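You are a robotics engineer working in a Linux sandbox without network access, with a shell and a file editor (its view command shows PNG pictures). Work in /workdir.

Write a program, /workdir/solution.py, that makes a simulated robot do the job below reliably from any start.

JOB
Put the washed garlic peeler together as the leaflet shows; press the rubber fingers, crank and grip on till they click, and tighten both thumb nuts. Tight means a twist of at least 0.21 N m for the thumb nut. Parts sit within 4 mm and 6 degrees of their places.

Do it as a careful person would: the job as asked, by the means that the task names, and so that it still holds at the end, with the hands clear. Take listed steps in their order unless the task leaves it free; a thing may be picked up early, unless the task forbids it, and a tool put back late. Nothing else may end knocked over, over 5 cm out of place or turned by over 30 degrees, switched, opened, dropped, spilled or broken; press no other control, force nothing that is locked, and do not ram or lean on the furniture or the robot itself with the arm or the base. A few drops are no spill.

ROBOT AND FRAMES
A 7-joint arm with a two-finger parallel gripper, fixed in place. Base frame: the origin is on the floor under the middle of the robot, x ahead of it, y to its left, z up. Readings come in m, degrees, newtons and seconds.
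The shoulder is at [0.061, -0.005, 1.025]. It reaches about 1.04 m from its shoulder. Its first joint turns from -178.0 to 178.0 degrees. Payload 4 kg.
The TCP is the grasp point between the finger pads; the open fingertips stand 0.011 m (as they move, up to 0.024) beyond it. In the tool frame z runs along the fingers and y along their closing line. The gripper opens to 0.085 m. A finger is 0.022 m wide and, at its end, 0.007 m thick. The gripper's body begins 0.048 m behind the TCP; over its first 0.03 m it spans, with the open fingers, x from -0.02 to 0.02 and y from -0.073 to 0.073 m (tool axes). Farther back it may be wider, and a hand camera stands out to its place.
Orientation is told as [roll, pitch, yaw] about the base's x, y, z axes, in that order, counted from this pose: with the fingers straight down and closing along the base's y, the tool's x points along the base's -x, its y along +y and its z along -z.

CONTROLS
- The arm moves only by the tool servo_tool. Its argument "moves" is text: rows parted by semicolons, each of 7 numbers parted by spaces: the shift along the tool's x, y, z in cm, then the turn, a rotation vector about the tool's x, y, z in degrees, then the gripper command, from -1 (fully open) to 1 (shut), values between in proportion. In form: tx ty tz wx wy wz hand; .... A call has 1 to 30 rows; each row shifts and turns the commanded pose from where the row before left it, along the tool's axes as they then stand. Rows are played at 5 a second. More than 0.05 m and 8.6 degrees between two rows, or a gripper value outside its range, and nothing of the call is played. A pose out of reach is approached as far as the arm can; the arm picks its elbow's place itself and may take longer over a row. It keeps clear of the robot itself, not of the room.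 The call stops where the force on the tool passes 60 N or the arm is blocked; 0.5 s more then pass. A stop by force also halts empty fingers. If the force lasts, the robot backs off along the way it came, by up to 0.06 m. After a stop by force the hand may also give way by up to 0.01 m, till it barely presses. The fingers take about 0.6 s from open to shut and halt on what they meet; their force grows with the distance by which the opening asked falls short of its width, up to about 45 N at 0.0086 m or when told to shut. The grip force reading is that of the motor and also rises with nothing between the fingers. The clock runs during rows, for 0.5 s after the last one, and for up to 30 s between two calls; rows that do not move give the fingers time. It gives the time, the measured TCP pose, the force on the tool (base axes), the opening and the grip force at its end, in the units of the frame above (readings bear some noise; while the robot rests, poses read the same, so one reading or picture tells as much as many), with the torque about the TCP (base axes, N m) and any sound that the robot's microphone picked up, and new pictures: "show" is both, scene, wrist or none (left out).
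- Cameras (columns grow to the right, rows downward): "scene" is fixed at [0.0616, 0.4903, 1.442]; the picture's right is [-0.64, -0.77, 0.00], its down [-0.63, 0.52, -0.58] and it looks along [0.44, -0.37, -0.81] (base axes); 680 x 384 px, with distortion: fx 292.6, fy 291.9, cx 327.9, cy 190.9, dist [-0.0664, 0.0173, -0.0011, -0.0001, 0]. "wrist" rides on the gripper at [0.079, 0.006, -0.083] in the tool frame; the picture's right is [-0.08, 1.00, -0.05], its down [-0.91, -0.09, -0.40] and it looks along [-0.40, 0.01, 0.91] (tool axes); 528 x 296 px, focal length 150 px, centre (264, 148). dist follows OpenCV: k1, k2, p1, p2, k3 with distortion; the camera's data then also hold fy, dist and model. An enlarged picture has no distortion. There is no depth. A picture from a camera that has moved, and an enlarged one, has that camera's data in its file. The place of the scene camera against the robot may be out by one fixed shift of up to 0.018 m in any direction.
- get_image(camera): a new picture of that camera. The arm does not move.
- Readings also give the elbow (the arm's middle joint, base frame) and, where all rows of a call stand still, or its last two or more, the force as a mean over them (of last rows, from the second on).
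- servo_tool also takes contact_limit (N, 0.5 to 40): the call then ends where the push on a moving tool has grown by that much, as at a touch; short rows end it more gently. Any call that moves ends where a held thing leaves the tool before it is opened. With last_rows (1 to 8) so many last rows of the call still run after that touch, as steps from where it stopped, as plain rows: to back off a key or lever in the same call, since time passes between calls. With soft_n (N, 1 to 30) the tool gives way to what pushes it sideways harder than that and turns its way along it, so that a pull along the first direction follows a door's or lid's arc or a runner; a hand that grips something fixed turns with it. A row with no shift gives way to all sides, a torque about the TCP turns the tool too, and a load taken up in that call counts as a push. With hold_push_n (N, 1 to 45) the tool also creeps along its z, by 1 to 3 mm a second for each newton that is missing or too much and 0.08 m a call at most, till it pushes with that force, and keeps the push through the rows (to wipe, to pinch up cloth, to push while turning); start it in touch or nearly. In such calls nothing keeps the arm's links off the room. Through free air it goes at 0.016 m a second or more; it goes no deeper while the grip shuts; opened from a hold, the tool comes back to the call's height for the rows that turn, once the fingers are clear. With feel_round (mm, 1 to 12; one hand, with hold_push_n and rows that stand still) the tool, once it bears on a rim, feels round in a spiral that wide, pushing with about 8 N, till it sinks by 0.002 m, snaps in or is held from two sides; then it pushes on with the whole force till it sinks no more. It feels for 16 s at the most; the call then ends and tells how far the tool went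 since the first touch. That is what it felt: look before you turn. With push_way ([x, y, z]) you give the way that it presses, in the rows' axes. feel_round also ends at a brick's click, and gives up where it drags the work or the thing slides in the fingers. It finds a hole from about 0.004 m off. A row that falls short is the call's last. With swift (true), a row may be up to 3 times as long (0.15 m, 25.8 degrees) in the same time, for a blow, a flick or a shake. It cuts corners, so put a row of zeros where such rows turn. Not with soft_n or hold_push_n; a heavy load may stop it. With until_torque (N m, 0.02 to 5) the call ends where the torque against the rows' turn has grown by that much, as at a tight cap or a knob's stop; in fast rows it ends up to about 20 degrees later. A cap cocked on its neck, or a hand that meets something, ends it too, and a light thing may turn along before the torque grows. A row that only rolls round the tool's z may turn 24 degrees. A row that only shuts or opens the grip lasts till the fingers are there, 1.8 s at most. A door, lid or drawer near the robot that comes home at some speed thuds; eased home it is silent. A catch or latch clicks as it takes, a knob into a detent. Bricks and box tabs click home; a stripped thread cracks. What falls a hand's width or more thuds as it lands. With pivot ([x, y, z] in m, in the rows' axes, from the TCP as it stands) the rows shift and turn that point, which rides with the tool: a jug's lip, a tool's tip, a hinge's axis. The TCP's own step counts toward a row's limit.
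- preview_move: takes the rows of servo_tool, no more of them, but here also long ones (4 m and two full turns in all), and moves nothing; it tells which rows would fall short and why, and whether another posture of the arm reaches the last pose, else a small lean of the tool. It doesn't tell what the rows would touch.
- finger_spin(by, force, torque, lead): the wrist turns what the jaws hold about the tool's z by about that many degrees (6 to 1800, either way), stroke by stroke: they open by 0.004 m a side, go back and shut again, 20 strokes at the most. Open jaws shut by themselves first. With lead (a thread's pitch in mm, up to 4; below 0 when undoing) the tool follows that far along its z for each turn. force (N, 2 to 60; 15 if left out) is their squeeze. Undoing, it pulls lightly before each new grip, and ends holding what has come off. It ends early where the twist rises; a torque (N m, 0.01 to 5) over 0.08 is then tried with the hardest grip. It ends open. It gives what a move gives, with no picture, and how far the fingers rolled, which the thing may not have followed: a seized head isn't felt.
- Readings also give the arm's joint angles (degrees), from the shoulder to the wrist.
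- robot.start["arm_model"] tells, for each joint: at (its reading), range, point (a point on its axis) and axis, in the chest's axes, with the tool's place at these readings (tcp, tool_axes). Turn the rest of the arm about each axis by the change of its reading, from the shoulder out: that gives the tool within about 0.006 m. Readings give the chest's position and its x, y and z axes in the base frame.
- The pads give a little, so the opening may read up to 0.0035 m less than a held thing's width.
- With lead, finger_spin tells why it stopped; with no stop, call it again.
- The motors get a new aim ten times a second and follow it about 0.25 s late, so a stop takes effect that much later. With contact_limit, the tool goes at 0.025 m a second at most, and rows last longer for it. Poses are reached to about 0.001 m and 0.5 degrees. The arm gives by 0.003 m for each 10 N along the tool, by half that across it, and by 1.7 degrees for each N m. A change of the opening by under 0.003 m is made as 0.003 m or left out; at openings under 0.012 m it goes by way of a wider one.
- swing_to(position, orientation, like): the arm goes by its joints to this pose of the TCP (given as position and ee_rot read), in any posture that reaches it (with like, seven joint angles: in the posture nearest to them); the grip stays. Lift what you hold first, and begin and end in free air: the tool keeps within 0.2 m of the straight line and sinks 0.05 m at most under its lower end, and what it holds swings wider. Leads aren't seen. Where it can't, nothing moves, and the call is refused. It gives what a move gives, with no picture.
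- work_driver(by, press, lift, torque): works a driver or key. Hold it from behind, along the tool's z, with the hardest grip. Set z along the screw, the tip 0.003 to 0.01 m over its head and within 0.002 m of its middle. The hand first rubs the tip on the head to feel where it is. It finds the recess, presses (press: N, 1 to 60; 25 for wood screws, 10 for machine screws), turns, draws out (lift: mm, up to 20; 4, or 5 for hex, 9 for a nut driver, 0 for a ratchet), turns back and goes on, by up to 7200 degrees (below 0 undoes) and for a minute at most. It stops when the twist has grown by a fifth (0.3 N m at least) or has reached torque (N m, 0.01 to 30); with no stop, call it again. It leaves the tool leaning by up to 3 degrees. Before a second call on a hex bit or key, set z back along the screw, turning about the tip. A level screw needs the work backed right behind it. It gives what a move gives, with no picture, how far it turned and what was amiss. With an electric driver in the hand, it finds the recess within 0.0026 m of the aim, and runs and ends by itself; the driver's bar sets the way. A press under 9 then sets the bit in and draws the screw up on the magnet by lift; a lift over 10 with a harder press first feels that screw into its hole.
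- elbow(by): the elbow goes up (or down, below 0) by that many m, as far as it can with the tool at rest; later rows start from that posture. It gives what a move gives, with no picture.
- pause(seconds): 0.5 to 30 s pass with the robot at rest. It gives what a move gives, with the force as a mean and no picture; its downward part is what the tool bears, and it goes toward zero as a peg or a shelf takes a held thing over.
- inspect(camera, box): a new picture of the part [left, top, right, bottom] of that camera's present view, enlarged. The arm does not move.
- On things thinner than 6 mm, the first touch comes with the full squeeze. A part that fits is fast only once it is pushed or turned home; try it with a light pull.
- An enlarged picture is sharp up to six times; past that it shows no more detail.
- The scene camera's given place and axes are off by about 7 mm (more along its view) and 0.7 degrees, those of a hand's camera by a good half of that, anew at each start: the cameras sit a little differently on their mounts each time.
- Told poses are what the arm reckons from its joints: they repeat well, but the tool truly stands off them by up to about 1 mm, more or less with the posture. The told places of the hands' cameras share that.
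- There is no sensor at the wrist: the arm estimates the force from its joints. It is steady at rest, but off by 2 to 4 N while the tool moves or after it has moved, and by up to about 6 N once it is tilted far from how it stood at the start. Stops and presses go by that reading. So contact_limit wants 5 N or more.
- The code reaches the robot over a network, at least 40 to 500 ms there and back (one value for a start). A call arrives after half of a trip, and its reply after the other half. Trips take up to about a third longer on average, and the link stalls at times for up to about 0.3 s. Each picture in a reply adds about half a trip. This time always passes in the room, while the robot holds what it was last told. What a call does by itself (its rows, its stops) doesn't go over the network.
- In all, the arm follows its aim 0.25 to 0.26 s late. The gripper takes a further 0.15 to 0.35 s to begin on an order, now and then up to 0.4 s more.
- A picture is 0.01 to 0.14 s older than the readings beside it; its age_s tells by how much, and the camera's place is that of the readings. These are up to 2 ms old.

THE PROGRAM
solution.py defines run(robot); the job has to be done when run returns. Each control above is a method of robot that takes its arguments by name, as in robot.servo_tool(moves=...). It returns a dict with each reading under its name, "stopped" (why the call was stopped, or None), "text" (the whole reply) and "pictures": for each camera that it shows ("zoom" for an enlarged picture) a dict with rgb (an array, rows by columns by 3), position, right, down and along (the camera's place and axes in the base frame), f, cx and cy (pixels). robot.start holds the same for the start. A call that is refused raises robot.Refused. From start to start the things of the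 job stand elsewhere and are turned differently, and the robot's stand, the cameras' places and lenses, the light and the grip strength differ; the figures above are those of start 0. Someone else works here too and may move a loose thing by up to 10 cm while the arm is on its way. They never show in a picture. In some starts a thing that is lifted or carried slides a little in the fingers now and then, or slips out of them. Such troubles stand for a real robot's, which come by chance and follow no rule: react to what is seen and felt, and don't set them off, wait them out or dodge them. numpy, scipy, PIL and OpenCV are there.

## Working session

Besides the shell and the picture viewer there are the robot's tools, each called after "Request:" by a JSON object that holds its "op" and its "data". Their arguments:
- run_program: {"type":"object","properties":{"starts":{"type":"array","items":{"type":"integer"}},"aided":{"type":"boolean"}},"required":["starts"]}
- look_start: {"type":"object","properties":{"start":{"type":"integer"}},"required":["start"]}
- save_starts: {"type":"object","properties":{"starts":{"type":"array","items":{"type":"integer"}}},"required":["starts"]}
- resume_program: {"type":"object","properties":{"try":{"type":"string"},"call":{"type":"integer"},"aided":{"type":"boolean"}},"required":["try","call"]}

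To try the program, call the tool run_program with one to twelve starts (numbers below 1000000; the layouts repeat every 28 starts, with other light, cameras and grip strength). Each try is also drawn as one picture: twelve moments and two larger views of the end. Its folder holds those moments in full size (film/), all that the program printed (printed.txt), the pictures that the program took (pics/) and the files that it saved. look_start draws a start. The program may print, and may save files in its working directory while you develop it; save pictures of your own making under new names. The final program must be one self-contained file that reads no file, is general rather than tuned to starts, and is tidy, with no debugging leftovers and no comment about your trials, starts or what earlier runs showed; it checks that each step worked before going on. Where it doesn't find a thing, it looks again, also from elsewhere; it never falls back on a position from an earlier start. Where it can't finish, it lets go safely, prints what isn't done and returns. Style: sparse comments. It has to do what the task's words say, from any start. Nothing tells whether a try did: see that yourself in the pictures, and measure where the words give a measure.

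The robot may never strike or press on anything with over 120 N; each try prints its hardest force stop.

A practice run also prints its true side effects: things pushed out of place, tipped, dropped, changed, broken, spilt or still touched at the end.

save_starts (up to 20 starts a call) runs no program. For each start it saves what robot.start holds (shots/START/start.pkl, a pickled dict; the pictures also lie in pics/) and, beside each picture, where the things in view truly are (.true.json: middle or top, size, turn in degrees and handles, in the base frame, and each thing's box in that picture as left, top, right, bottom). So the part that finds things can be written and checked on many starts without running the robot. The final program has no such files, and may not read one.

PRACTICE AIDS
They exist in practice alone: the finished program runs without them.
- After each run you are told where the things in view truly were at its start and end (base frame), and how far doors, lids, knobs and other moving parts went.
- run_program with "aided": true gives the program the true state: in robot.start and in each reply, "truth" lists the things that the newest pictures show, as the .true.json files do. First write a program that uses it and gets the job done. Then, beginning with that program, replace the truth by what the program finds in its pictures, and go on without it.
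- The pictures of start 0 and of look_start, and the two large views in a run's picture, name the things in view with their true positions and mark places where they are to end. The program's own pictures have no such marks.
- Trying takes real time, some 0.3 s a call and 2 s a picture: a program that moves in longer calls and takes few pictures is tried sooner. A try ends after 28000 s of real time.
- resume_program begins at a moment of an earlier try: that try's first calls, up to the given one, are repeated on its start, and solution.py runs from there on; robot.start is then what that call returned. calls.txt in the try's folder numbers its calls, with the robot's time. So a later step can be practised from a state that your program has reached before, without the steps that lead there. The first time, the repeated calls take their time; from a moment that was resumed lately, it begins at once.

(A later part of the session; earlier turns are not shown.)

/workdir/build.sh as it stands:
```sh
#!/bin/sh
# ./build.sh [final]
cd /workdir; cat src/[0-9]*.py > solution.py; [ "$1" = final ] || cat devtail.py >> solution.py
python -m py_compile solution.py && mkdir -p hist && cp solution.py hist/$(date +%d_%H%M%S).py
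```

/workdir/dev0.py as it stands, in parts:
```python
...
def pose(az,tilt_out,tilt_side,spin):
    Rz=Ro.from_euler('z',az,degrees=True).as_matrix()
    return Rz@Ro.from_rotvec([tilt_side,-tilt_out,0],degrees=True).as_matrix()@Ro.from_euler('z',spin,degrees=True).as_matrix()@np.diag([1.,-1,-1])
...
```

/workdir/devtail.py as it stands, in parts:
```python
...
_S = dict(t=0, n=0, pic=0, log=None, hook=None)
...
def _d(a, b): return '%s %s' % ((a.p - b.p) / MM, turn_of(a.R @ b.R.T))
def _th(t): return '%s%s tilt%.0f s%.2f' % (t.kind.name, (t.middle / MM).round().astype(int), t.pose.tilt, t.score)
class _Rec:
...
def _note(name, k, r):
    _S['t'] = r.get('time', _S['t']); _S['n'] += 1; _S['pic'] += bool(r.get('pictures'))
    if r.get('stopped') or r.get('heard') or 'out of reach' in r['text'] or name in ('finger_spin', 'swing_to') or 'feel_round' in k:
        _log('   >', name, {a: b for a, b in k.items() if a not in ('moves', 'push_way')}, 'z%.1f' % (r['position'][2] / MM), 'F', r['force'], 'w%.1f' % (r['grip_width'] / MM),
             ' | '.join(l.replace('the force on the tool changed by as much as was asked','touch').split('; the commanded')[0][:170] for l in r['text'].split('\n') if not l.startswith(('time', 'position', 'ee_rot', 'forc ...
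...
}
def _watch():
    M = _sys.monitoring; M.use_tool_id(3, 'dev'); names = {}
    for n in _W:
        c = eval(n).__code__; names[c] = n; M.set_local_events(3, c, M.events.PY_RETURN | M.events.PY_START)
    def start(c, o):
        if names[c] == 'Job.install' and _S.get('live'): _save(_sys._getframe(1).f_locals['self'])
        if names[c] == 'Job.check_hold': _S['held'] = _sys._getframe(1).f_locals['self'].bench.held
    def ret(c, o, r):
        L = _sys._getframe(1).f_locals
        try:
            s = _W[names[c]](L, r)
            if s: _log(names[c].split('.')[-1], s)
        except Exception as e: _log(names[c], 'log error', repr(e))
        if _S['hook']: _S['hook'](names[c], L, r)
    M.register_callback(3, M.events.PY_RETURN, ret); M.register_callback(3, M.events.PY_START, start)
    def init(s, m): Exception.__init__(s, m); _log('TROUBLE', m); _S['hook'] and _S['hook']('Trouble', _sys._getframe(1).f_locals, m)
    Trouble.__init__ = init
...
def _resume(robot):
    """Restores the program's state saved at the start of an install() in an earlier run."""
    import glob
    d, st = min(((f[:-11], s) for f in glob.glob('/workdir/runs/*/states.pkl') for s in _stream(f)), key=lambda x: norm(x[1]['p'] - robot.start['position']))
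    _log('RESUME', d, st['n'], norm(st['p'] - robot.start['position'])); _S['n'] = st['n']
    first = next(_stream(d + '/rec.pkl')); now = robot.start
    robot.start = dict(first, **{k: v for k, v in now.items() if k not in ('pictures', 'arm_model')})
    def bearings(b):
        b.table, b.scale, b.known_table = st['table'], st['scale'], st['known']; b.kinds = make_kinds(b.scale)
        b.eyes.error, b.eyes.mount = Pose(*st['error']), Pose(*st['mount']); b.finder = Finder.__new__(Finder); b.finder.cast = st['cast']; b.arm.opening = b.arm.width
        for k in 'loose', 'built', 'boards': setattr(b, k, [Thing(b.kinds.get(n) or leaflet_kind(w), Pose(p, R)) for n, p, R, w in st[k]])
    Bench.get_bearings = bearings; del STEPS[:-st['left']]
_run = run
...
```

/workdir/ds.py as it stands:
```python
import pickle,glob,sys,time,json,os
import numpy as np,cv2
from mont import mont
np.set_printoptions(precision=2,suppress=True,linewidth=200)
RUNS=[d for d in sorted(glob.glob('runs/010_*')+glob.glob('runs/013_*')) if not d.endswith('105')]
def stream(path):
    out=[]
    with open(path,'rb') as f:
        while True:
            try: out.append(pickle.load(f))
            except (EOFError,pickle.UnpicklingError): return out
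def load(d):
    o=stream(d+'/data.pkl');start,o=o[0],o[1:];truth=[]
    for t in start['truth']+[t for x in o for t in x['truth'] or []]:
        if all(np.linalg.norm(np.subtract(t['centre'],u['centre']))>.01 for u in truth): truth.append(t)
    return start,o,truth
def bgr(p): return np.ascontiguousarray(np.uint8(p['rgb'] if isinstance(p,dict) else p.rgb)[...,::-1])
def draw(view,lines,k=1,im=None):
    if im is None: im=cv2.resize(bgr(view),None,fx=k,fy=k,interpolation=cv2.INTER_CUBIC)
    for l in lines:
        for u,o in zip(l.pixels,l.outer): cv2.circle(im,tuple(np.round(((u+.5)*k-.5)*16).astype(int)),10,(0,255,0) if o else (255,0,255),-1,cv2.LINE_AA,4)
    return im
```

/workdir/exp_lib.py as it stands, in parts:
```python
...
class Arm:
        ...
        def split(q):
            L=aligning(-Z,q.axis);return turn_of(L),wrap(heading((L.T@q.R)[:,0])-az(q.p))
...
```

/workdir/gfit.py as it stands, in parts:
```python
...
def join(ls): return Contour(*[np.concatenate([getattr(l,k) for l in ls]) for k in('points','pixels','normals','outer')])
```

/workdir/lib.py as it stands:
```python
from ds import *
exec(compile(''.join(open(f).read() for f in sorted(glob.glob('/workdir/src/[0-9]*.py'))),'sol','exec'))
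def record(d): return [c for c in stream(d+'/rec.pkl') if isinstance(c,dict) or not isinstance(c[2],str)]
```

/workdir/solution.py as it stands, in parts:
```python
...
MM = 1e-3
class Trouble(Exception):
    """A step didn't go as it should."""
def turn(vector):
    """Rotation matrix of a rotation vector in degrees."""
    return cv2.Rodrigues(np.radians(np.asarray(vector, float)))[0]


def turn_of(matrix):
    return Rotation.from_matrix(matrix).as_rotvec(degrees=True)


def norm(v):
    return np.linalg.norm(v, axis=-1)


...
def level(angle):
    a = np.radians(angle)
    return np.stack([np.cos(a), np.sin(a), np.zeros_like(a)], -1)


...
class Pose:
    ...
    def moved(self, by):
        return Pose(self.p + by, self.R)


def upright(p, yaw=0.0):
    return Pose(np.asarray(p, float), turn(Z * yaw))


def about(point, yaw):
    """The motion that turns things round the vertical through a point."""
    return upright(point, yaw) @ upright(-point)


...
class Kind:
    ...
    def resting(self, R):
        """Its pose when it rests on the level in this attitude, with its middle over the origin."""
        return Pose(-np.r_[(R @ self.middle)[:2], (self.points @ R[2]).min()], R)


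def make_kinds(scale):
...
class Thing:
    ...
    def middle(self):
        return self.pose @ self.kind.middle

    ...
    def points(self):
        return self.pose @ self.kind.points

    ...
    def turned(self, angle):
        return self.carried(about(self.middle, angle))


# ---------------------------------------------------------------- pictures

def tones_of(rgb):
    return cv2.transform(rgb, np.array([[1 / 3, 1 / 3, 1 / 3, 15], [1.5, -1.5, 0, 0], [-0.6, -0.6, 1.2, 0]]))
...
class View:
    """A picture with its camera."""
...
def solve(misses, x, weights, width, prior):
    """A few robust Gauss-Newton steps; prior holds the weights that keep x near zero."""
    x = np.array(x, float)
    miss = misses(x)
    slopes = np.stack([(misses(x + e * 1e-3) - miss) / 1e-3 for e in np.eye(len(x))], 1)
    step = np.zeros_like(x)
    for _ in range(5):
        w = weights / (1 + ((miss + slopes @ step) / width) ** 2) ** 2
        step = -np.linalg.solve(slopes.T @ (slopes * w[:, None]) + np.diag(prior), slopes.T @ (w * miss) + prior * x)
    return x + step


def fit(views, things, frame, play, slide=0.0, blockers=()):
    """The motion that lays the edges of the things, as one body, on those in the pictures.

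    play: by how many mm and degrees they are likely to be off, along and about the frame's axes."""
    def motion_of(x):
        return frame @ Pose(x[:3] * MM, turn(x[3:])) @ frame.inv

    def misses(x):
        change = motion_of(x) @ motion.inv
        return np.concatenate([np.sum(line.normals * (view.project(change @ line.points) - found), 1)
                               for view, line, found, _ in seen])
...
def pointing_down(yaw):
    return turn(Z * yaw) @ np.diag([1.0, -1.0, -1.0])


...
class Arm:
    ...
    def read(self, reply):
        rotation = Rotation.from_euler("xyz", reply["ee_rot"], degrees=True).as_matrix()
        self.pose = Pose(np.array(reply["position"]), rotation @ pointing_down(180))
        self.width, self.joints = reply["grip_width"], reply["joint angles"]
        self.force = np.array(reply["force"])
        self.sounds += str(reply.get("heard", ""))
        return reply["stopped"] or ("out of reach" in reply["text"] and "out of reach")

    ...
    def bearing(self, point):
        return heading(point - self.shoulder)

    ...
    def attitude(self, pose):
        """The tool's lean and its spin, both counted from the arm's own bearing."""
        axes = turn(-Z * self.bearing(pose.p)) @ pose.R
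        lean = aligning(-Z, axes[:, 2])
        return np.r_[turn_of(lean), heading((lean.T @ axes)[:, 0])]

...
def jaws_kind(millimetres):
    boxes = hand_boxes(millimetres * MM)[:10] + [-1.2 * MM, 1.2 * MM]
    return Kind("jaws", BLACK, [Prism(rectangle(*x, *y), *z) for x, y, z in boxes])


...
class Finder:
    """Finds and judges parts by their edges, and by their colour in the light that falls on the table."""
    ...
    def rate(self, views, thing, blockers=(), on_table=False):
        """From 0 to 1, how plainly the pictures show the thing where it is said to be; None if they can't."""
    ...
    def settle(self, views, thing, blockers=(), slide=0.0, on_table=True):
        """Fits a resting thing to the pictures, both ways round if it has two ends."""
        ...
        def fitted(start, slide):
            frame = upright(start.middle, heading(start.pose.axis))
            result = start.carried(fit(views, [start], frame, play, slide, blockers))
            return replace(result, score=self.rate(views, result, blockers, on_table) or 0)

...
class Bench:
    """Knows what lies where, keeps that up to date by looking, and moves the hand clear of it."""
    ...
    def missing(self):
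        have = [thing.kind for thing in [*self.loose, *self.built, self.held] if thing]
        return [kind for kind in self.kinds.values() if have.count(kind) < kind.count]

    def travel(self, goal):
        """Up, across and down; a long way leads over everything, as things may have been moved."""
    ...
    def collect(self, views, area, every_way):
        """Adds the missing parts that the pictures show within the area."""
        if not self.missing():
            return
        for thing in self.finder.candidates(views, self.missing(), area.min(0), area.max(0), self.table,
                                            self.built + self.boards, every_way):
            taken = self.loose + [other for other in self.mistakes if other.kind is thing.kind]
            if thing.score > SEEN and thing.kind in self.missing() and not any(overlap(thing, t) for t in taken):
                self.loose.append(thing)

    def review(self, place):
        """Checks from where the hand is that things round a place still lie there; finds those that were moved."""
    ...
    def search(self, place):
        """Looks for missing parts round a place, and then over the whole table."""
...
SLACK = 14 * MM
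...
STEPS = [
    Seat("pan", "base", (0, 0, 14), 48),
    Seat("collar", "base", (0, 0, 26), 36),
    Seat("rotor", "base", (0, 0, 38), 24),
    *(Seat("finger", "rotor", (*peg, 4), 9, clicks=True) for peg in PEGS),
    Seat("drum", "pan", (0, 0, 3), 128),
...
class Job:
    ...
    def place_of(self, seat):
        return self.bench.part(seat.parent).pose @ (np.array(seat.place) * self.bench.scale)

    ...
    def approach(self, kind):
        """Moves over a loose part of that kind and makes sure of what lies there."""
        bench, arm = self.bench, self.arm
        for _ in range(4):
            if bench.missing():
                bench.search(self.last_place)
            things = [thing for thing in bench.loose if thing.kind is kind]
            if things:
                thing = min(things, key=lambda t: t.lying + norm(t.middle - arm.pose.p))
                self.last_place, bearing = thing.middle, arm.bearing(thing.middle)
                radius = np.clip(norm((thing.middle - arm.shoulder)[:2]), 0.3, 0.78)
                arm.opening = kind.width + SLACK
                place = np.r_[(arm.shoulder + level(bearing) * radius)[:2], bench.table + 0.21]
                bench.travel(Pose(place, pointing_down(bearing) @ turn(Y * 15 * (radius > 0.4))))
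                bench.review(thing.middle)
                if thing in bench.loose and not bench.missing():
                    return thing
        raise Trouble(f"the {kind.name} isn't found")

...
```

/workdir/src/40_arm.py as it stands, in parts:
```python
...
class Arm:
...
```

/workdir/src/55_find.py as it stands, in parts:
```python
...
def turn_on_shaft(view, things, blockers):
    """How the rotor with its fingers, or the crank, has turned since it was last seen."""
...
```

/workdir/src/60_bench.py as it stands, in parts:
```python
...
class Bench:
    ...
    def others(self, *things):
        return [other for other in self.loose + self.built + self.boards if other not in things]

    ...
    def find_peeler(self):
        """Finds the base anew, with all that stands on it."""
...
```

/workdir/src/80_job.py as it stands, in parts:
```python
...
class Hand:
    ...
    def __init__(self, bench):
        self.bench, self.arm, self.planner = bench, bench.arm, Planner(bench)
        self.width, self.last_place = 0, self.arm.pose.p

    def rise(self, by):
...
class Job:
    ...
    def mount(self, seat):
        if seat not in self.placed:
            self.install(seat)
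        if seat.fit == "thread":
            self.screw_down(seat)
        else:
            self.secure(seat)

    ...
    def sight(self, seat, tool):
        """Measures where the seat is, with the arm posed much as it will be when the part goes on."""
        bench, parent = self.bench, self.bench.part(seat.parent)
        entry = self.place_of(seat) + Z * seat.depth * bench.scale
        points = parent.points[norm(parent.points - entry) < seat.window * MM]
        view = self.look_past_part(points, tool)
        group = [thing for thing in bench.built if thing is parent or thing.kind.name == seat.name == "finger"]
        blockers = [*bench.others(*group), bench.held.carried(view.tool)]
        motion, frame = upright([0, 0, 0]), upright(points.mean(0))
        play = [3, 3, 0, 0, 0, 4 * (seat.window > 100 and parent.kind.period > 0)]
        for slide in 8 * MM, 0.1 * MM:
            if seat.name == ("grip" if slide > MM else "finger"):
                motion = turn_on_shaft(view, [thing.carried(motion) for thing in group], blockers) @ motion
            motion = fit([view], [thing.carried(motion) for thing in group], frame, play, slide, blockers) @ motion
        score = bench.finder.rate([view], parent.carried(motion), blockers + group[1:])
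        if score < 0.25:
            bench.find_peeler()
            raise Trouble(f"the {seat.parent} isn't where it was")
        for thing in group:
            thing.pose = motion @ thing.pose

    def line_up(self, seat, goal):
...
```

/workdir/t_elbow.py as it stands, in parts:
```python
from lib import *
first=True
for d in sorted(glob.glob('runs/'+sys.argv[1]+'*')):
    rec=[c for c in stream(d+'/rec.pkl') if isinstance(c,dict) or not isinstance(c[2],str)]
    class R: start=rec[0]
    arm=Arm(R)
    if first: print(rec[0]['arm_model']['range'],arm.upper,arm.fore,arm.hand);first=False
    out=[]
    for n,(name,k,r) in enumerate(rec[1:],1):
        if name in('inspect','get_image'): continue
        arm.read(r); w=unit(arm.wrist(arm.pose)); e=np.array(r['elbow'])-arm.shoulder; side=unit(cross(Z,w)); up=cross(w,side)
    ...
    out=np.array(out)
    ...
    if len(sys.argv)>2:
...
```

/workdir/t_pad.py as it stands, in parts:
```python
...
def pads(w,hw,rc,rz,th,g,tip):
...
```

```bash
cd /workdir && cat > ed.py <<'E'
def sub(path, old, new):
    import glob
    path=glob.glob('/workdir/src/'+path+'*')[0] if path[0].isdigit() else path
    s=open(path).read(); assert s.count(old)==1,(path,old,s.count(old)); open(path,'w').write(s.replace(old,new))
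E
python - <<'E'
from ed import sub
sub('55',"blockers, on_table) or 0)","blockers, on_table))")
sub('80','''        motion, frame = upright([0, 0, 0]), upright(points.mean(0))
        play = [3, 3, 0, 0, 0, 4 * (seat.window > 100 and parent.kind.period > 0)]
        for slide in 8 * MM, 0.1 * MM:
            if seat.name == ("grip" if slide > MM else "finger"):
                motion = turn_on_shaft(view, [thing.carried(motion) for thing in group], blockers) @ motion
            motion = fit([view], [thing.carried(motion) for thing in group], frame, play, slide, blockers) @ motion
        score = bench.finder.rate([view], parent.carried(motion), blockers + group[1:])
        if score < 0.25:
            bench.find_peeler()
            raise Trouble(f"the {seat.parent} isn't where it was")
        for thing in group:
            thing.pose = motion @ thing.pose
''','''        frame, play = upright(points.mean(0)), [3, 3, 0, 0, 0, 4 * (seat.window > 100 and parent.kind.period > 0)]
        found = carried(group, turn_on_shaft(view, group, blockers)) if seat.name == "grip" else group
        found = carried(found, fit([view], found, frame, play, 8 * MM, blockers))
        if seat.name == "finger":
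            found = carried(found, turn_on_shaft(view, found, blockers))
            found = carried(found, fit([view], found, frame, play, 0.1 * MM, blockers))
        score = bench.finder.rate([view], found[0], blockers + found[1:])
        if score < 0.25:
            bench.find_peeler()
            raise Trouble(f"the {seat.parent} isn't where it was")
        for thing, seen in zip(group, found):
            thing.pose = seen.pose
''')
sub('20','''        return self.carried(about(self.middle, angle))
''','''        return self.carried(about(self.middle, angle))


def carried(things, motion):
    return [thing.carried(motion) for thing in things]
''')
sub('80','''        for _ in range(4):
            if bench.missing():
                bench.search(self.last_place)
            things = [thing for thing in bench.loose if thing.kind is kind]
            if things:
                thing = min(things, key=lambda t: t.lying + t.tries + norm(t.middle - arm.pose.p))
                self.last_place, bearing = thing.middle, arm.bearing(thing.middle)
                radius = np.clip(norm((thing.middle - arm.shoulder)[:2]), 0.3, 0.78)
                arm.opening = kind.width + SLACK
                place = np.r_[(arm.shoulder + level(bearing) * radius)[:2], thing.points[:, 2].min() + 0.21]
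                bench.travel(Pose(place, pointing_down(bearing) @ turn(Y * 15 * (radius > 0.4))))
                bench.review(thing.middle)
                if thing in bench.loose:
                    return thing
''','''        for _ in range(5):
            things = [thing for thing in bench.loose if thing.kind is kind]
            if not things or set(bench.missing()) - self.unfound:
                bench.search(self.last_place)
                self.unfound = set(bench.missing())
                continue
            thing = min(things, key=lambda t: t.lying + t.tries + norm(t.middle - arm.pose.p))
            self.last_place, bearing = thing.middle, arm.bearing(thing.middle)
            radius = np.clip(norm((thing.middle - arm.shoulder)[:2]), 0.3, 0.78)
            arm.opening = kind.width + SLACK
            place = np.r_[(arm.shoulder + level(bearing) * radius)[:2], bench.table + 0.21]
            bench.travel(Pose(place, pointing_down(bearing) @ turn(Y * 15 * (radius > 0.4))))
            bench.review(thing.middle)
            if thing in bench.loose:
                return thing
''')
sub('80','''        self.width, self.last_place = 0, self.arm.pose.p
''','''        self.width, self.last_place, self.unfound = 0, self.arm.pose.p, set()
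''')
sub('60','''            taken = self.loose + [other for other in self.mistakes if other.kind is thing.kind]
            taken += [other for other in self.built if other.kind.radius < 0.03 and other.middle[2] > self.table + height]
''','''            if any(other.kind is thing.kind and norm(other.middle - thing.middle) < 8 * MM for other in self.mistakes):
                continue
            taken = self.loose + [t for t in self.built if t.kind.radius < 0.03 and t.middle[2] > self.table + height]
''')
s=open('devtail.py').read()
a=s.index("_W = {"); b=s.index("def _watch")
s=s[:a]+'''def _truth(L, r):
    j = L['self']; b = j.bench; seat = L['seat']; out = '%s cpu %.0f' % (seat.name, _time.process_time())
    if 'truth' in b.robot.start:
        T = b.robot.r.get_image(camera='wrist').get('truth') or []; t = j.placed[seat]; want = upright(j.place_of(seat), t.pose.yaw) @ t.kind.middle
        u = min(T, key=lambda u: norm(u['centre'] - want) + (seat.name not in u['name']), default=None)
        if u: out += ' TRUE %s %s tilt %s' % (u['name'], (u['centre'] - want) / MM, u.get('tilt'))
    return out + ' ======'
_W = {
    'calibrate': lambda L, r: 'E %s %s base %s %.1f scale %.4f q %.2f' % (r[0].p / MM, turn_of(r[0].R), r[1].p / MM, r[1].yaw, r[2] / MM, r[3]),
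    'Bench.take_stock': lambda L, r: ', '.join(_th(t) for t in L['self'].loose + L['self'].boards) + ' MISSING %s' % [k.name for k in L['self'].missing()],
    'Finder.candidates': lambda L, r: len(L['kinds']) < 6 and ', '.join(_th(t) for t in r[:5]),
    'Bench.examine': lambda L, r: _th(L['thing']),
    'Bench.search': lambda L, r: 'missing %s' % [k.name for k in L['self'].missing()],
    'Planner.grasp': lambda L, r: r and 'cost %.1f att %s w%.0f r%.2f' % (L['best'], L['self'].arm.attitude(r.tool).round(), r.width / MM, norm((r.tool.p - L['self'].arm.shoulder)[:2])),
    'Hand.fetch': lambda L, r: '%s tool err %s width %.1f/%.1f j %s' % (L['name'], _d(L['arm'].pose.moved(-Z * .02), L['grasp'].tool), L['arm'].width / MM, L['grasp'].width / MM, np.round(L['arm'].joints).astype(int)),
    'Hand.check_hold': lambda L, r: '%s%s change %s score %.2f w %.1f' % (L['thing'].kind.name, '*' * L['may_have_slid'], _d(L['bench'].held.pose, _S['held']), L['best'], L['arm'].width / MM),
    'Hand.set_down': lambda L, r: r and '%s att %s j %s' % (_th(r), L['arm'].attitude(L['tool']).round(), np.round(L['arm'].joints).astype(int)),
    'Hand.lay_aside': lambda L, r: 'at %s' % (L['spot'] / MM),
    'Job.sight': lambda L, r: '%s moved %s score %.2f' % (L['seat'].parent, (L['self'].place_of(L['seat']) - L['entry'])[:2] / MM, L['score']),
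    'Job.install': lambda L, r: None,
    'Hand.lower': lambda L, r: L['self'].bench.held and 'err %s F %s' % (_d(L['self'].arm.pose, L['tool']), L['self'].arm.force),
    'Job.mount': _truth,
    'Job.glance': lambda L, r: '%s %s score %.2f' % (r, _d(L['found'].pose, L['thing'].pose), L['score']),
    'Hand.press': lambda L, r: 'way %s now %s F %s' % (L['way'] / MM, _d(L['arm'].pose, L['start']), L['arm'].force),
    'Hand.press_on': lambda L, r: 'end %s' % ((L['arm'].pose.p - Z * .02 - L['tool'].p) / MM),
    'Job.measure': lambda L, r: '%s off %s z %.1f tilt %.1f score %.2f' % (L['seat'].name, (r - L['self'].place_of(L['seat'])) / MM, (r[2] - L['bench'].table) / L['bench'].scale, L['found'].pose.tilt, L['score']),
}
'''+s[b:]
s=s.replace("'Job.check_hold': _S['held'] = _sys._getframe(1).f_locals['self'].bench.held","'Hand.check_hold': _S['held'] = _sys._getframe(1).f_locals['self'].bench.held.pose")
s=s.replace("name in ('finger_spin', 'swing_to')","name in ('finger_spin', 'swing_to', 'elbow')")
s=s.replace('''    Bench.get_bearings = bearings; del STEPS[:-st['left']]''','''        j = _sys._getframe(1).f_locals['self']; j.placed = dict(zip(STEPS, b.built[1:])); del j.to_do[:-st['left']]
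    Bench.get_bearings = bearings''')
open('devtail.py','w').write(s)
E
./build.sh && python -m pyflakes solution.py 2>/dev/null | head; cat > t_flip.py <<'E'
from lib import *
import re,collections
R=collections.defaultdict(list)
for d in sorted(glob.glob('runs/016_*')):
    rec=record(d); st=stream(d+'/states.pkl')[0]; kinds=make_kinds(st['scale']); F=Finder.__new__(Finder); F.cast=st['cast']; mount=Pose(*st['mount'])
    for l in open(d+'/log.txt'):
        m=re.match(r' *(\d+) .* examine (\w+)\[(.*)\] tilt0 ',l)
        if not m or m[2] not in('finger','bush','stopper','nut','grip'): continue
        n=int(m[1]); p=rec[n][2]['pictures']['zoom']; v=View(dict(p,rgb=cv2.imdecode(p['rgb'],1)),Pose(*st['error'])); v.tool=v.told@mount.inv; v.width=rec[n-1][2]['grip_width']; v.hand=[Thing(jaws_kind(round(v.width/MM)),v.tool)]
        k=kinds[m[2]]; xy=np.array(m[3].split(),float)[:2]*MM
        s=[F.settle([v],Thing(k,upright([*xy,st['table']])@k.resting(turn(Y*t))),(),8*MM,False).score for t in(0,180)]
        R[k.name].append(s)
for k,s in R.items():
    s=np.array(s); print(k,len(s),'up',np.percentile(s[:,0],[0,50]),'flip',np.percentile(s[:,1],[50,100]),'margin',np.sort(s[:,0]-s[:,1])[:5])
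E
OMP_NUM_THREADS=1 python t_flip.py
```

```text
finger 63 up [0.97 0.98] flip [0.88 0.91] margin [0.07 0.07 0.07 0.07 0.07]
bush 11 up [0.81 0.92] flip [0.46 0.53] margin [0.31 0.36 0.4  0.45 0.46]
stopper 10 up [0.81 0.97] flip [0.69 0.76] margin [0.22 0.22 0.22 0.23 0.25]
nut 21 up [0.04 0.89] flip [0.72 0.83] margin [0.03 0.12 0.12 0.13 0.17]
grip 9 up [0.73 0.9 ] flip [0.37 0.45] margin [0.45 0.48 0.49 0.52 0.53]
```

```bash
cd /workdir && python - <<'E'
from ed import sub
sub('60','''        found = self.finder.settle([view], thing, self.others(thing), slide=8 * MM, on_table=False)
''','''        guesses = [thing, thing.upended()] if 180 in thing.kind.tips and not thing.lying else [thing]
        found = max((self.finder.settle([view], guess, self.others(thing), 8 * MM, on_table=False) for guess in guesses),
                    key=lambda t: t.score - 0.02 * (t.pose.tilt > 90))
''')
sub('20','''        return self.carried(about(self.middle, angle))
''','''        return self.carried(about(self.middle, angle))

    def upended(self):
        return self.carried(about(self.middle, 180, X))
''')
sub('20','count=6, tips=(90, 0))','count=6, tips=(90, 0, 180))')
sub('00','''def about(point, yaw):
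    """The motion that turns things round the vertical through a point."""
    return upright(point, yaw) @ upright(-point)
''','''def about(point, angle, axis=Z):
    """The motion that turns things round an axis through a point."""
    return Pose(point, turn(axis * angle)) @ upright(-point)
''')
sub('80','''            slid = thing.carried((pads @ Pose(np.zeros(3), turn(Y * swing)) @ pads.inv).moved(-Z * sag))
''','''            slid = thing.carried(about(pads.p, swing, pads.R[:, 1]).moved(-Z * sag))
''')
sub('80','''        return Pose(place, turn(axis * ROTOR_TILT * (seat.name == "finger"))) @ upright(-place)
''','''        return about(place, ROTOR_TILT * (seat.name == "finger"), axis)
''')
E
./build.sh
```

```text
(no output)
```

Request:
{"op": "run_program", "data": {"starts": [145,150], "aided": true}}

```text
start 145: the program ran to its end; ended at 1267 s after 699 calls; force stops 0; side effects: none; picture: runs/024_start145/film.png
truly, at the start (base frame, m): peeler base middle [0.569, -0.21, 0.798], turned -91.0 degrees; skin pan middle [0.371, -0.378, 0.755], turned 158.0 degrees; thrust collar middle [0.393, -0.074, 0.75], turned 142.0 degrees; rotor middle [0.406, 0.024, 0.794], turned -169.0 degrees; peeler drum middle [0.522, -0.391, 0.779], turned -20.0 degrees; peeler lid middle [0.391, -0.168, 0.756], turned -122.0 degrees; brass bush middle [0.341, -0.077, 0.752], turned 113.0 degrees; feed stopper middle [0.546, -0.066, 0.756], turned -164.0 degrees; rubber finger middle [0.573, 0.073, 0.752], turned 8.0 degrees; rubber finger middle [0.576, 0.125, 0.752], turned -8.0 degrees; rubber finger middle [0.368, 0.212, 0.752], turned 110.0 degrees; rubber finger middle [0.601, 0.002, 0.752], turned -54.0 degrees; rubber finger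 middle [0.465, -0.608, 0.752], turned 172.0 degrees; rubber finger middle [0.637, 0.274, 0.752], turned -73.0 degrees; thumb nut middle [0.278, -0.213, 0.751], turned 152.0 degrees; thumb nut middle [0.299, -0.134, 0.751], turned 91.0 degrees
truly, at the end (base frame, m): peeler base middle [0.569, -0.21, 0.798], turned -91.0 degrees; skin pan middle [0.568, -0.211, 0.768], turned 172.0 degrees; rotor middle [0.569, -0.211, 0.83], turned -171.0 degrees; peeler drum middle [0.568, -0.211, 0.796], turned -96.0 degrees; peeler lid middle [0.569, -0.21, 0.842], turned -92.0 degrees; brass bush middle [0.569, -0.211, 0.839], turned 164.0 degrees; feed stopper middle [0.532, -0.209, 0.853], turned 150.0 degrees; thumb nut middle [0.567, -0.288, 0.843], turned -63.0 degrees; thumb nut middle [0.57, -0.132, 0.843], turned 116.0 degrees; crank middle [0.568, -0.239, 0.878], turned -91.0 degrees; crank grip middle [0.568, -0.266, 0.89], turned 178.0 degrees
Trying again: the bush isn't where it was seen
The peeler is together and both nuts are tight.

start 150: the program ran to its end; ended at 251 s after 207 calls; force stops 0; side effects: none; picture: runs/024_start150/film.png
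truly, at the start (base frame, m): peeler base middle [0.098, 0.496, 0.803], turned 3.0 degrees; skin pan middle [-0.146, 0.532, 0.76], turned 122.0 degrees; thrust collar middle [-0.331, 0.511, 0.755], turned -179.0 degrees; rotor middle [-0.154, 0.336, 0.799], turned -4.0 degrees; peeler drum middle [0.24, 0.675, 0.785], turned -171.0 degrees; peeler lid middle [0.303, 0.454, 0.761], turned 176.0 degrees; brass bush middle [0.154, 0.372, 0.758], turned 144.0 degrees; feed stopper middle [0.371, 0.579, 0.761], turned -174.0 degrees; rubber finger middle [0.071, 0.606, 0.757], turned 165.0 degrees; rubber finger middle [-0.316, 0.586, 0.757], turned -93.0 degrees; rubber finger middle [-0.279, 0.495, 0.757], turned 11.0 degrees; rubber finger middle [0.08, 0.374, 0.757], turned -5.0 degrees; rubber finger middle [0.04, 0.664, 0.757], turned -62.0 degrees; rubber finger middle [-0.047, 0.318, 0.757], turned -89.0 degrees; thumb nut middle [-0.094, 0.413, 0.756], turned -173.0 degrees; thumb nut middle [0.054, 0.316, 0.756], turned -65.0 degrees
truly, at the end (base frame, m): peeler base middle [0.098, 0.496, 0.803], turned 3.0 degrees; skin pan middle [0.099, 0.496, 0.773], turned -133.0 degrees; rotor middle [0.099, 0.496, 0.835], turned -7.0 degrees; peeler drum middle [0.24, 0.675, 0.785], turned -171.0 degrees; peeler lid middle [0.303, 0.454, 0.761], turned 176.0 degrees; brass bush middle [0.154, 0.372, 0.758], turned 144.0 degrees; feed stopper middle [0.371, 0.579, 0.761], turned -174.0 degrees; rubber finger middle [-0.076, 0.527, 0.757], turned -70.0 degrees; rubber finger middle [-0.316, 0.586, 0.757], turned -93.0 degrees; rubber finger middle [0.08, 0.374, 0.757], turned -5.0 degrees; rubber finger middle [0.04, 0.664, 0.757], turned -62.0 degrees; rubber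 finger middle [-0.047, 0.318, 0.757], turned -89.0 degrees; thumb nut middle [-0.094, 0.413, 0.756], turned -173.0 degrees; thumb nut middle [0.054, 0.316, 0.756], turned -65.0 degrees; crank middle [0.427, 0.482, 0.759], turned 106.0 degrees; crank grip middle [0.51, 0.545, 0.762], turned -129.0 degrees
Trying again: the arm was stopped on its way: stopped in row 1: the arm was blocked (arm near the robot's body); the commanded pose is now the measured one
Trying again: the arm was stopped on its way: out of reach
Trying again: the arm was stopped on its way: out of reach
Trying again: the arm was stopped on its way: out of reach
Trying again: the arm was stopped on its way: out of reach
Trying again: the arm was stopped on its way: out of reach
Trying again: the arm was stopped on its way: out of reach
Trying again: the arm was stopped on its way: out of reach
Stopped: the arm was stopped on its way: out of reach. Not done: finger, finger, finger, finger, finger, finger, drum, lid, bush, stopper, nut, nut, crank, grip
Trying again: the arm was stopped on its way: out of reach
Trying again: the arm was stopped on its way: out of reach
The hand couldn't withdraw: the arm was stopped on its way: out of reach
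```

```bash
cd /workdir && export OMP_NUM_THREADS=1; sed -n '/mount rotor/,$p' runs/024_start150/log.txt | cut -c1-210 | head -24; python t_elbow.py 024_start150 88-112 | tail -n +3; python - <<'E'
from lib import *
rec=record('runs/024_start150')
for n,(name,k,r) in enumerate(rec[1:130],1):
    if 'out of reach' in r['text'] or r.get('stopped'): print(n,name,k.get('moves','').count(';')+1,[l[:300] for l in r['text'].split('\n') if 'reach' in l or 'stopped' in l or 'joints allow' in l])
E
```

```text
 101  144.2 p037 mount rotor cpu 10 TRUE rotor [ 0.1 -0.3  0.3] tilt 0 ======
 103  146.5 p038 grasp cost 8.7 att [  0.   0.   0. -17.] w15 r0.61
 106  149.7 p039 examine finger[ 71 607 757] tilt90 s0.94
 110  154.1 p040 check_hold finger change [ 0.  -0.1  0.8] [0.  1.6 0. ] score 0.97 w 13.3
 111  155.3 p040 fetch finger tool err [ 0.  -0.5  0.5] [-0.1 -0.1 -0.1] width 13.3/14.8 j [ 83  55 -12  66  12  59 -21]
 113  162.4 p040    > elbow {'by': 0.4} z950.6 F [0.1, -0.8, 0.9] w13.3 out of reach, approached as far as the arm can: row 1
 115  164.0 p041 check_hold finger* change [-0.2 -0.1  0.2] [0.  0.5 0. ] score 0.98 w 13.3
 119  169.0 p041 set_down finger[-77 526 757] tilt90 s0.00 att [-2. -0.  0. 95.] j [102  46  -7  84  10  51  87]
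 119  169.0 p041 grasp cost 1.6 att [-60.  -3.   0. -87.] w15 r0.54
 120  178.2 p041    > servo_tool {} z829.3 F [1.0, -1.6, 0.2] w28.7 out of reach, approached as far as the arm can: row 27 (row 27: the arm would meet the robot's body; short by 0.001 m and 7.0 degrees)
 121  179.1 p041    > elbow {'by': 0.4} z829.4 F [1.0, -1.6, 0.3] w28.7 out of reach, approached as far as the arm can: row 1
 122  180.1 p041    > servo_tool {} z830.2 F [1.3, -0.3, -0.7] w28.7 out of reach, approached as far as the arm can: row 2 (row 2: the arm would meet the robot's body; short by 0.0 m and 3.0 degrees)
 123  181.0 p041    > elbow {'by': 0.4} z830.1 F [1.3, -0.3, -0.7] w28.7 out of reach, approached as far as the arm can: row 1
 125  182.9 p041    > elbow {'by': 0.4} z829.8 F [2.4, -0.3, -0.4] w28.7 out of reach, approached as far as the arm can: row 1
 126  183.7 p041    > servo_tool {} z829.4 F [2.9, -1.6, 0.1] w28.7 out of reach, approached as far as the arm can: row 1 (row 1: the arm would meet the robot's body; short by 0.008 m and 1.0 degrees) | stops s
 126  183.7 p041 TROUBLE the arm was stopped on its way: stopped in row 1: the arm was blocked (arm near the robot's body); the commanded pose is now the measured one
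 127  184.9 p041    > servo_tool {} z874.8 F [0.9, -0.3, -0.6] w28.7 out of reach, approached as far as the arm can: row 3 (row 3: the arm would meet the robot's body; short by 0.005 m and 0.0 degrees) | stops 
 128  186.0 p041    > servo_tool {} z911.6 F [1.6, -0.3, 1.0] w28.7 out of reach, approached as far as the arm can: row 2 (row 2: the arm would meet the robot's body; short by 0.018 m and 0.0 degrees) | stops s
 129  186.9 p041    > elbow {'by': 0.4} z910.9 F [1.7, -0.4, 0.8] w28.7 out of reach, approached as far as the arm can: row 1 | stops so far: 1
 130  187.7 p041    > servo_tool {} z920.6 F [1.2, -0.6, -1.3] w28.7 out of reach, approached as far as the arm can: row 1 (row 1: the arm would meet the robot's body; short by 0.009 m and 0.0 degrees) | stops 
 131  188.6 p041    > elbow {'by': 0.4} z920.9 F [1.1, -0.6, -1.3] w28.7 out of reach, approached as far as the arm can: row 1 | stops so far: 1
 132  189.4 p041    > servo_tool {} z924.2 F [1.8, -1.5, -1.3] w28.7 out of reach, approached as far as the arm can: row 1 (row 1: the arm would meet the robot's body; short by 0.006 m and 0.0 degrees) | stops 
 133  190.3 p041    > elbow {'by': 0.4} z924.1 F [1.8, -1.5, -1.3] w28.7 out of reach, approached as far as the arm can: row 1 | stops so far: 1
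 133  190.3 p041 TROUBLE the arm was stopped on its way: out of reach
[ 88 -24 348   0   0 -61 419  94  35 -41 111  32  46 -91]
[ 89 -26 381   0   0 -22 466  40  26 -57 101  24  66 -46]
[ 90 -17 395   0   0 -22 466  50  21 -41 102  15  63 -38]
[ 93 -23 347   0   0 -28 549  64  35 -36  83  21  69 -45]
[ 94  -7 363   0   0 -28 549  79  31 -10  84   6  66 -32]
[ 95  -7 349   0   0 -27 530  79  34 -10  88   7  58 -33]
[ 98  -7 337   0   0 -28 517  79  37 -10  92   8  52 -34]
[100  -8 358   0   0 -28 541  79  32 -11  86   6  62 -33]
[102 -13 343   0 -15   0 578  78  36 -18  77  13  55  -9]
[104 -11 246   0   0 -17 619  83  54 -12  66  11  61 -24]
[108 -12 230   0   0 -14 615  83  57 -12  67  12  57 -21]
[111 -12 240   0   0 -14 617  83  55 -12  66  12  59 -21]
[112 -31 312  -1   0  95 592  84  43 -43  73  30  76  74]
9 elbow 1 ['out of reach, approached as far as the arm can: row 1']
13 elbow 1 ['out of reach, approached as far as the arm can: row 1']
17 elbow 1 ['out of reach, approached as far as the arm can: row 1']
28 elbow 1 ['out of reach, approached as far as the arm can: row 1']
32 elbow 1 ['out of reach, approached as far as the arm can: row 1']
55 elbow 1 ['out of reach, approached as far as the arm can: row 1']
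58 elbow 1 ['out of reach, approached as far as the arm can: row 1']
67 elbow 1 ['out of reach, approached as far as the arm can: row 1']
79 elbow 1 ['out of reach, approached as far as the arm can: row 1']
82 elbow 1 ['out of reach, approached as far as the arm can: row 1']
90 elbow 1 ['out of reach, approached as far as the arm can: row 1']
94 elbow 1 ['out of reach, approached as far as the arm can: row 1']
113 elbow 1 ['out of reach, approached as far as the arm can: row 1']
120 servo_tool 28 ["out of reach, approached as far as the arm can: row 27 (row 27: the arm would meet the robot's body; short by 0.001 m and 7.0 degrees)", "joints allow a turn about the tool's z of: [30.0, -230.0]"]
121 elbow 1 ['out of reach, approached as far as the arm can: row 1']
122 servo_tool 3 ["out of reach, approached as far as the arm can: row 2 (row 2: the arm would meet the robot's body; short by 0.0 m and 3.0 degrees)", "joints allow a turn about the tool's z of: [20.0, -80.0]"]
123 elbow 1 ['out of reach, approached as far as the arm can: row 1']
125 elbow 1 ['out of reach, approached as far as the arm can: row 1']
126 servo_tool 2 ["out of reach, approached as far as the arm can: row 1 (row 1: the arm would meet the robot's body; short by 0.008 m and 1.0 degrees)", "joints allow a turn about the tool's z of: [20.0, -80.0]", "stopped in row 1: the arm was blocked (arm near the robot's body); the commanded pose is now the measured one"]
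127 servo_tool 3 ["out of reach, approached as far as the arm can: row 3 (row 3: the arm would meet the robot's body; short by 0.005 m and 0.0 degrees)", "joints allow a turn about the tool's z of: [20.0, -320.0]"]
128 servo_tool 19 ["out of reach, approached as far as the arm can: row 2 (row 2: the arm would meet the robot's body; short by 0.018 m and 0.0 degrees)", "joints allow a turn about the tool's z of: [0.0, -320.0]"]
129 elbow 1 ['out of reach, approached as far as the arm can: row 1']
```

```bash
cd /workdir && grep -E "mount|snap|press|measure|TROUBLE|finger_spin|glance" runs/024_start145/log.txt | cut -c1-175 | sed 's/ \+/ /g'
```

```text
 50 66.9 p025 glance True [-0.3 -0.8 -0. ] [-0. -0. -0.] score 0.84
 50 66.9 p025 mount pan cpu 8 TRUE skin pan [ 0.7 -0.3 1.2] tilt 0 ======
 70 89.4 p031 glance True [ 0.1 -0.7 -0. ] [ 0. 0. -0.] score 0.66
 70 89.4 p031 mount collar cpu 9 TRUE thrust collar [ 0.6 -0.2 0.7] tilt 0 ======
 90 113.9 p037 glance True [ 0. -0.5 0. ] [ 0. 0. -0.] score 0.81
 90 113.9 p037 mount rotor cpu 10 TRUE rotor [ 0.9 -0.2 0.6] tilt 0 ======
 133 189.9 p045 > servo_tool {} z813.3 F [-3.7, -1.0, 25.6] w14.8 heard: snap
 134 191.5 p045 press way [ -2.6 2.4 -18. ] now [-0.3 -1.6 -1.5] [ 0. -0.3 0. ] F [0.3 0.2 0.7]
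 136 194.1 p045 mount finger cpu 12 TRUE rubber finger [ 0.8 -0.4 1.5] tilt 0 ======
 179 253.3 p054 > servo_tool {} z813.6 F [1.9, -0.4, 20.9] w14.0 heard: snap
 180 254.7 p054 press way [ -3.4 1.2 -15. ] now [ 2.1 -1.4 -1.3] [ 0.2 -0.2 0. ] F [ 1.7 -0.8 -0.6]
 182 257.0 p054 mount finger cpu 16 TRUE rubber finger [ 2.6 -0.1 1.5] tilt 0 ======
 222 308.4 p062 > servo_tool {} z813.0 F [-1.2, 4.5, 22.2] w14.8 heard: snap
 223 309.8 p062 press way [ -2.7 0.8 -15. ] now [ 1. 0.8 -1.8] [ 0.5 -0.2 0.3] F [1.7 0.8 0.9]
 225 312.1 p062 mount finger cpu 18 TRUE rubber finger [2.5 1.5 1.5] tilt 0 ======
 264 364.2 p070 > servo_tool {} z813.2 F [-2.6, 0.5, 20.2] w14.8 heard: snap
 265 365.6 p070 press way [ -1.8 2.6 -15. ] now [ 0.9 -0.2 -1.9] [0. 0.2 0. ] F [0. 1.5 2. ]
 267 367.9 p070 mount finger cpu 21 TRUE rubber finger [0.6 1.4 1.5] tilt 0 ======
 309 422.6 p079 > servo_tool {} z814.4 F [0.7, 1.9, 16.7] w14.0 heard: snap
 310 423.8 p079 press way [ -1.5 2. -12. ] now [ 2.1 -0.3 -1.3] [-0.3 0.1 0. ] F [0.6 2.1 0.8]
 312 426.1 p079 mount finger cpu 25 TRUE rubber finger [ 2.1 -0.2 1.5] tilt 0 ======
 353 481.6 p087 > servo_tool {} z813.1 F [-2.4, 0.6, 29.3] w14.0 heard: snap
 354 483.4 p087 press way [ -4.8 0.9 -21. ] now [-0.1 0. -1.6] [-0.2 -0.2 -0. ] F [-0.4 -1.8 1.2]
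 356 485.7 p087 mount finger cpu 28 TRUE rubber finger [0.9 1.3 1.5] tilt 0 ======
 376 513.6 p093 glance True [-0.1 -0. -0. ] [-0. -0. 0.] score 0.75
 376 513.6 p093 mount drum cpu 29 TRUE peeler drum [0.9 0.5 1.8] tilt 0 ======
 395 536.1 p099 glance True [ 0.2 -0. 0. ] [0. 0. 0.] score 0.93
 395 536.1 p099 mount lid cpu 30 TRUE peeler lid [0.8 0.8 1.9] tilt 0 ======
 399 543.5 p101 TROUBLE the bush isn't where it was seen
 429 580.5 p108 press way [ -2. -0.5 -15. ] now [ 0.4 -0.4 -2.1] [-0. -0.1 0. ] F [ 0.5 -1.7 1.7]
 447 603.8 p108 press way [ -5.5 3.7 -33. ] now [ 0.5 -1.3 -1.4] [-0.2 -0.3 0.1] F [ 1. 0.5 -0.8]
 448 604.8 p108 press_on end [ 0.8 -1. 1.1]
 449 604.8 p109 glance True [ 1.3 -0.1 0. ] [ 0. 0. -0.] score 0.88
 449 604.8 p109 mount bush cpu 33 TRUE brass bush [2.2 0.7 2.1] tilt 0 ======
 471 630.4 p114 press way [ -1.3 0.7 -12. ] now [ 0.1 -0.1 -2.8] [ 0. -0.1 0. ] F [-0.7 0.6 4.2]
 485 647.6 p114 press way [ -5.1 2. -24. ] now [ 0.1 -0.1 -0.1] [0. 0. 0.] F [-0.5 0.1 5.2]
 486 648.6 p114 press_on end [ 0. -0.4 -2.5]
 487 648.6 p115 glance True [ 0.5 -0.4 -0. ] [ 0. -0. 0.] score 0.95
 487 648.6 p115 mount stopper cpu 34 TRUE feed stopper [1.4 0.1 1.5] tilt 0 ======
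 514 683.9 p122 measure nut off [-0.1 0.1 -0.7] z 105.6 tilt 0.4 score 0.92
 518 751.7 p122 > finger_spin {'by': 1034.9301356558367, 'torque': 0.35, 'lead': 1.25} z867.3 F [0.4, -1.3, -1.8] w38.0 fingers rolled: 920.0 | strokes: 6
 523 760.5 p124 measure nut off [-0.5 0.2 -4.4] z 101.5 tilt 0.8 score 0.93
 523 760.5 p124 mount nut cpu 36 TRUE thumb nut [ 0.3 1. -2.8] tilt 0 ======
 550 797.8 p131 measure nut off [-0.7 0.1 -0.9] z 105.3 tilt 0.6 score 0.94
 554 865.2 p131 > finger_spin {'by': 1391.935667509408, 'torque': 0.35, 'lead': 1.25} z867.7 F [0.7, -0.8, -1.5] w38.7 fingers rolled: 910.0 | strokes: 6
 559 873.8 p133 measure nut off [-0.5 0. -3.8] z 102.2 tilt 0.5 score 0.94
 563 924.7 p133 > finger_spin {'by': 561.8185111196008, 'torque': 0.35, 'lead': 1.25} z865.3 F [1.1, 0.8, -1.5] w38.5 fingers rolled: 562.0 | strokes: 5
 568 928.9 p135 measure nut off [-0.3 -0. -5.2] z 100.7 tilt 0.4 score 0.92
 572 997.3 p135 > finger_spin {'by': 1440.0, 'torque': 0.35, 'lead': 1.25} z863.2 F [0.0, -1.0, -1.3] w38.5 fingers rolled: 920.0 | strokes: 6
 577 1036.9 p135 > finger_spin {'by': 1440.0, 'torque': 0.35, 'lead': 1.25} z863.3 F [0.8, -1.0, -0.2] w39.3 fingers rolled: 290.0 | strokes: 4 | stopped: the twist at the 
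 582 1106.7 p135 > finger_spin {'by': 1440.0, 'torque': 0.35, 'lead': 1.25} z863.8 F [2.6, 0.3, -0.4] w38.7 fingers rolled: 412.0 | strokes: 8 | stopped: the twist at the w
 587 1124.9 p135 > finger_spin {'by': 1440.0, 'torque': 0.35, 'lead': 1.25} z864.7 F [-0.2, -1.3, -1.4] w38.0 fingers rolled: 2.0 | strokes: 2 | stopped: the twist at the w
 592 1148.7 p135 > finger_spin {'by': 1440.0, 'torque': 0.35, 'lead': 1.25} z864.1 F [0.9, -0.4, -1.4] w38.5 fingers rolled: 66.0 | strokes: 2 | stopped: the twist at the w
 597 1153.3 p137 measure nut off [-0.4 0.1 -7.6] z 98.1 tilt 0.7 score 0.93
 601 1156.5 p139 measure nut off [-0.9 0.1 -7.3] z 98.4 tilt 0.7 score 0.94
 601 1156.5 p139 mount nut cpu 38 TRUE thumb nut [ 0.1 1. -5.8] tilt 0 ======
 623 1183.6 p144 > servo_tool {} z898.4 F [-0.9, 0.4, 16.7] w20.3 heard: snap
 624 1184.8 p144 press way [ -2. 1.7 -12. ] now [ 0.5 -0.5 -1.3] [-0. -0.2 0.1] F [-0.1 -0.2 0.7]
 626 1186.9 p144 mount crank cpu 39 TRUE peeler lid [ 0.9 28.3 -35. ] tilt 0 ======
 678 1261.5 p155 > servo_tool {} z909.2 F [-0.1, -2.0, 6.6] w23.7 heard: snap
 679 1262.5 p155 press way [ 0.1 -0.1 -6. ] now [-0.1 -1.4 -1.3] [0.1 0. 0. ] F [-0.9 0.5 0.4]
 681 1264.6 p155 mount grip cpu 42 TRUE thumb nut [ -0.4 -22.9 -46.9] tilt 0 ======
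```

```bash
cd /workdir && export OMP_NUM_THREADS=1; python t_elbow.py 024_start150 113-140 | tail -n +3; ls runs/024_start150/film; python - <<'E'
from lib import *
for s in range(28):
    st=pickle.load(open(f'shots/{s}/start.pkl','rb')); import json
    t=[x for f in glob.glob(f'shots/{s}/pics/*scene*.true.json') for x in json.load(open(f))] 
    t=json.load(open(glob.glob(f'shots/{s}/pics/*scene*.true.json')[0])); t=t if isinstance(t,list) else list(t.values())[0]
    b=[x for x in t if 'base' in x['name']]
    arm=Arm(type('R',(),{'start':st}))
    c=np.array(b[0].get('centre') or b[0].get('middle')) if b else np.zeros(3)
    print(s,np.round(st['pictures']['scene']['position'],2),np.round(arm.shoulder,2),'bearing %.0f r %.2f'%(arm.bearing(c),norm((c-arm.shoulder)[:2])),end=' | ' if s%2==0 else '\n')
E
```

```text
[113  -8 339  -1   0  95 591 100  36 -10  74   8  71  89]
[114  -7 285  -2   0  95 547 102  48  -8  85  10  48  86]
[118  -7 276  -2   0  95 547 102  49  -8  85  11  47  86]
[119  -7 293  -2   0  95 551 102  46  -7  84  10  51  87]
[ 120  -56  101  -58   -3  -80  590  108   77  -57   73   92  116 -144]
[ 127  -53  134  -59   -3  -85  590  109   72  -56   73   90  118 -147]
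[ 128  -50  165  -59   -3  -85  591  109   68  -55   73   87  117 -144]
00_0s.png
01_13s.png
02_30s.png
03_54s.png
04_75s.png
05_93s.png
06_110s.png
07_132s.png
08_160s.png
09_188s.png
10_219s.png
11_251s.pngTraceback (most recent call last):
  File "<stdin>", line 6, in <module>
TypeError: 'float' object is not iterable
```

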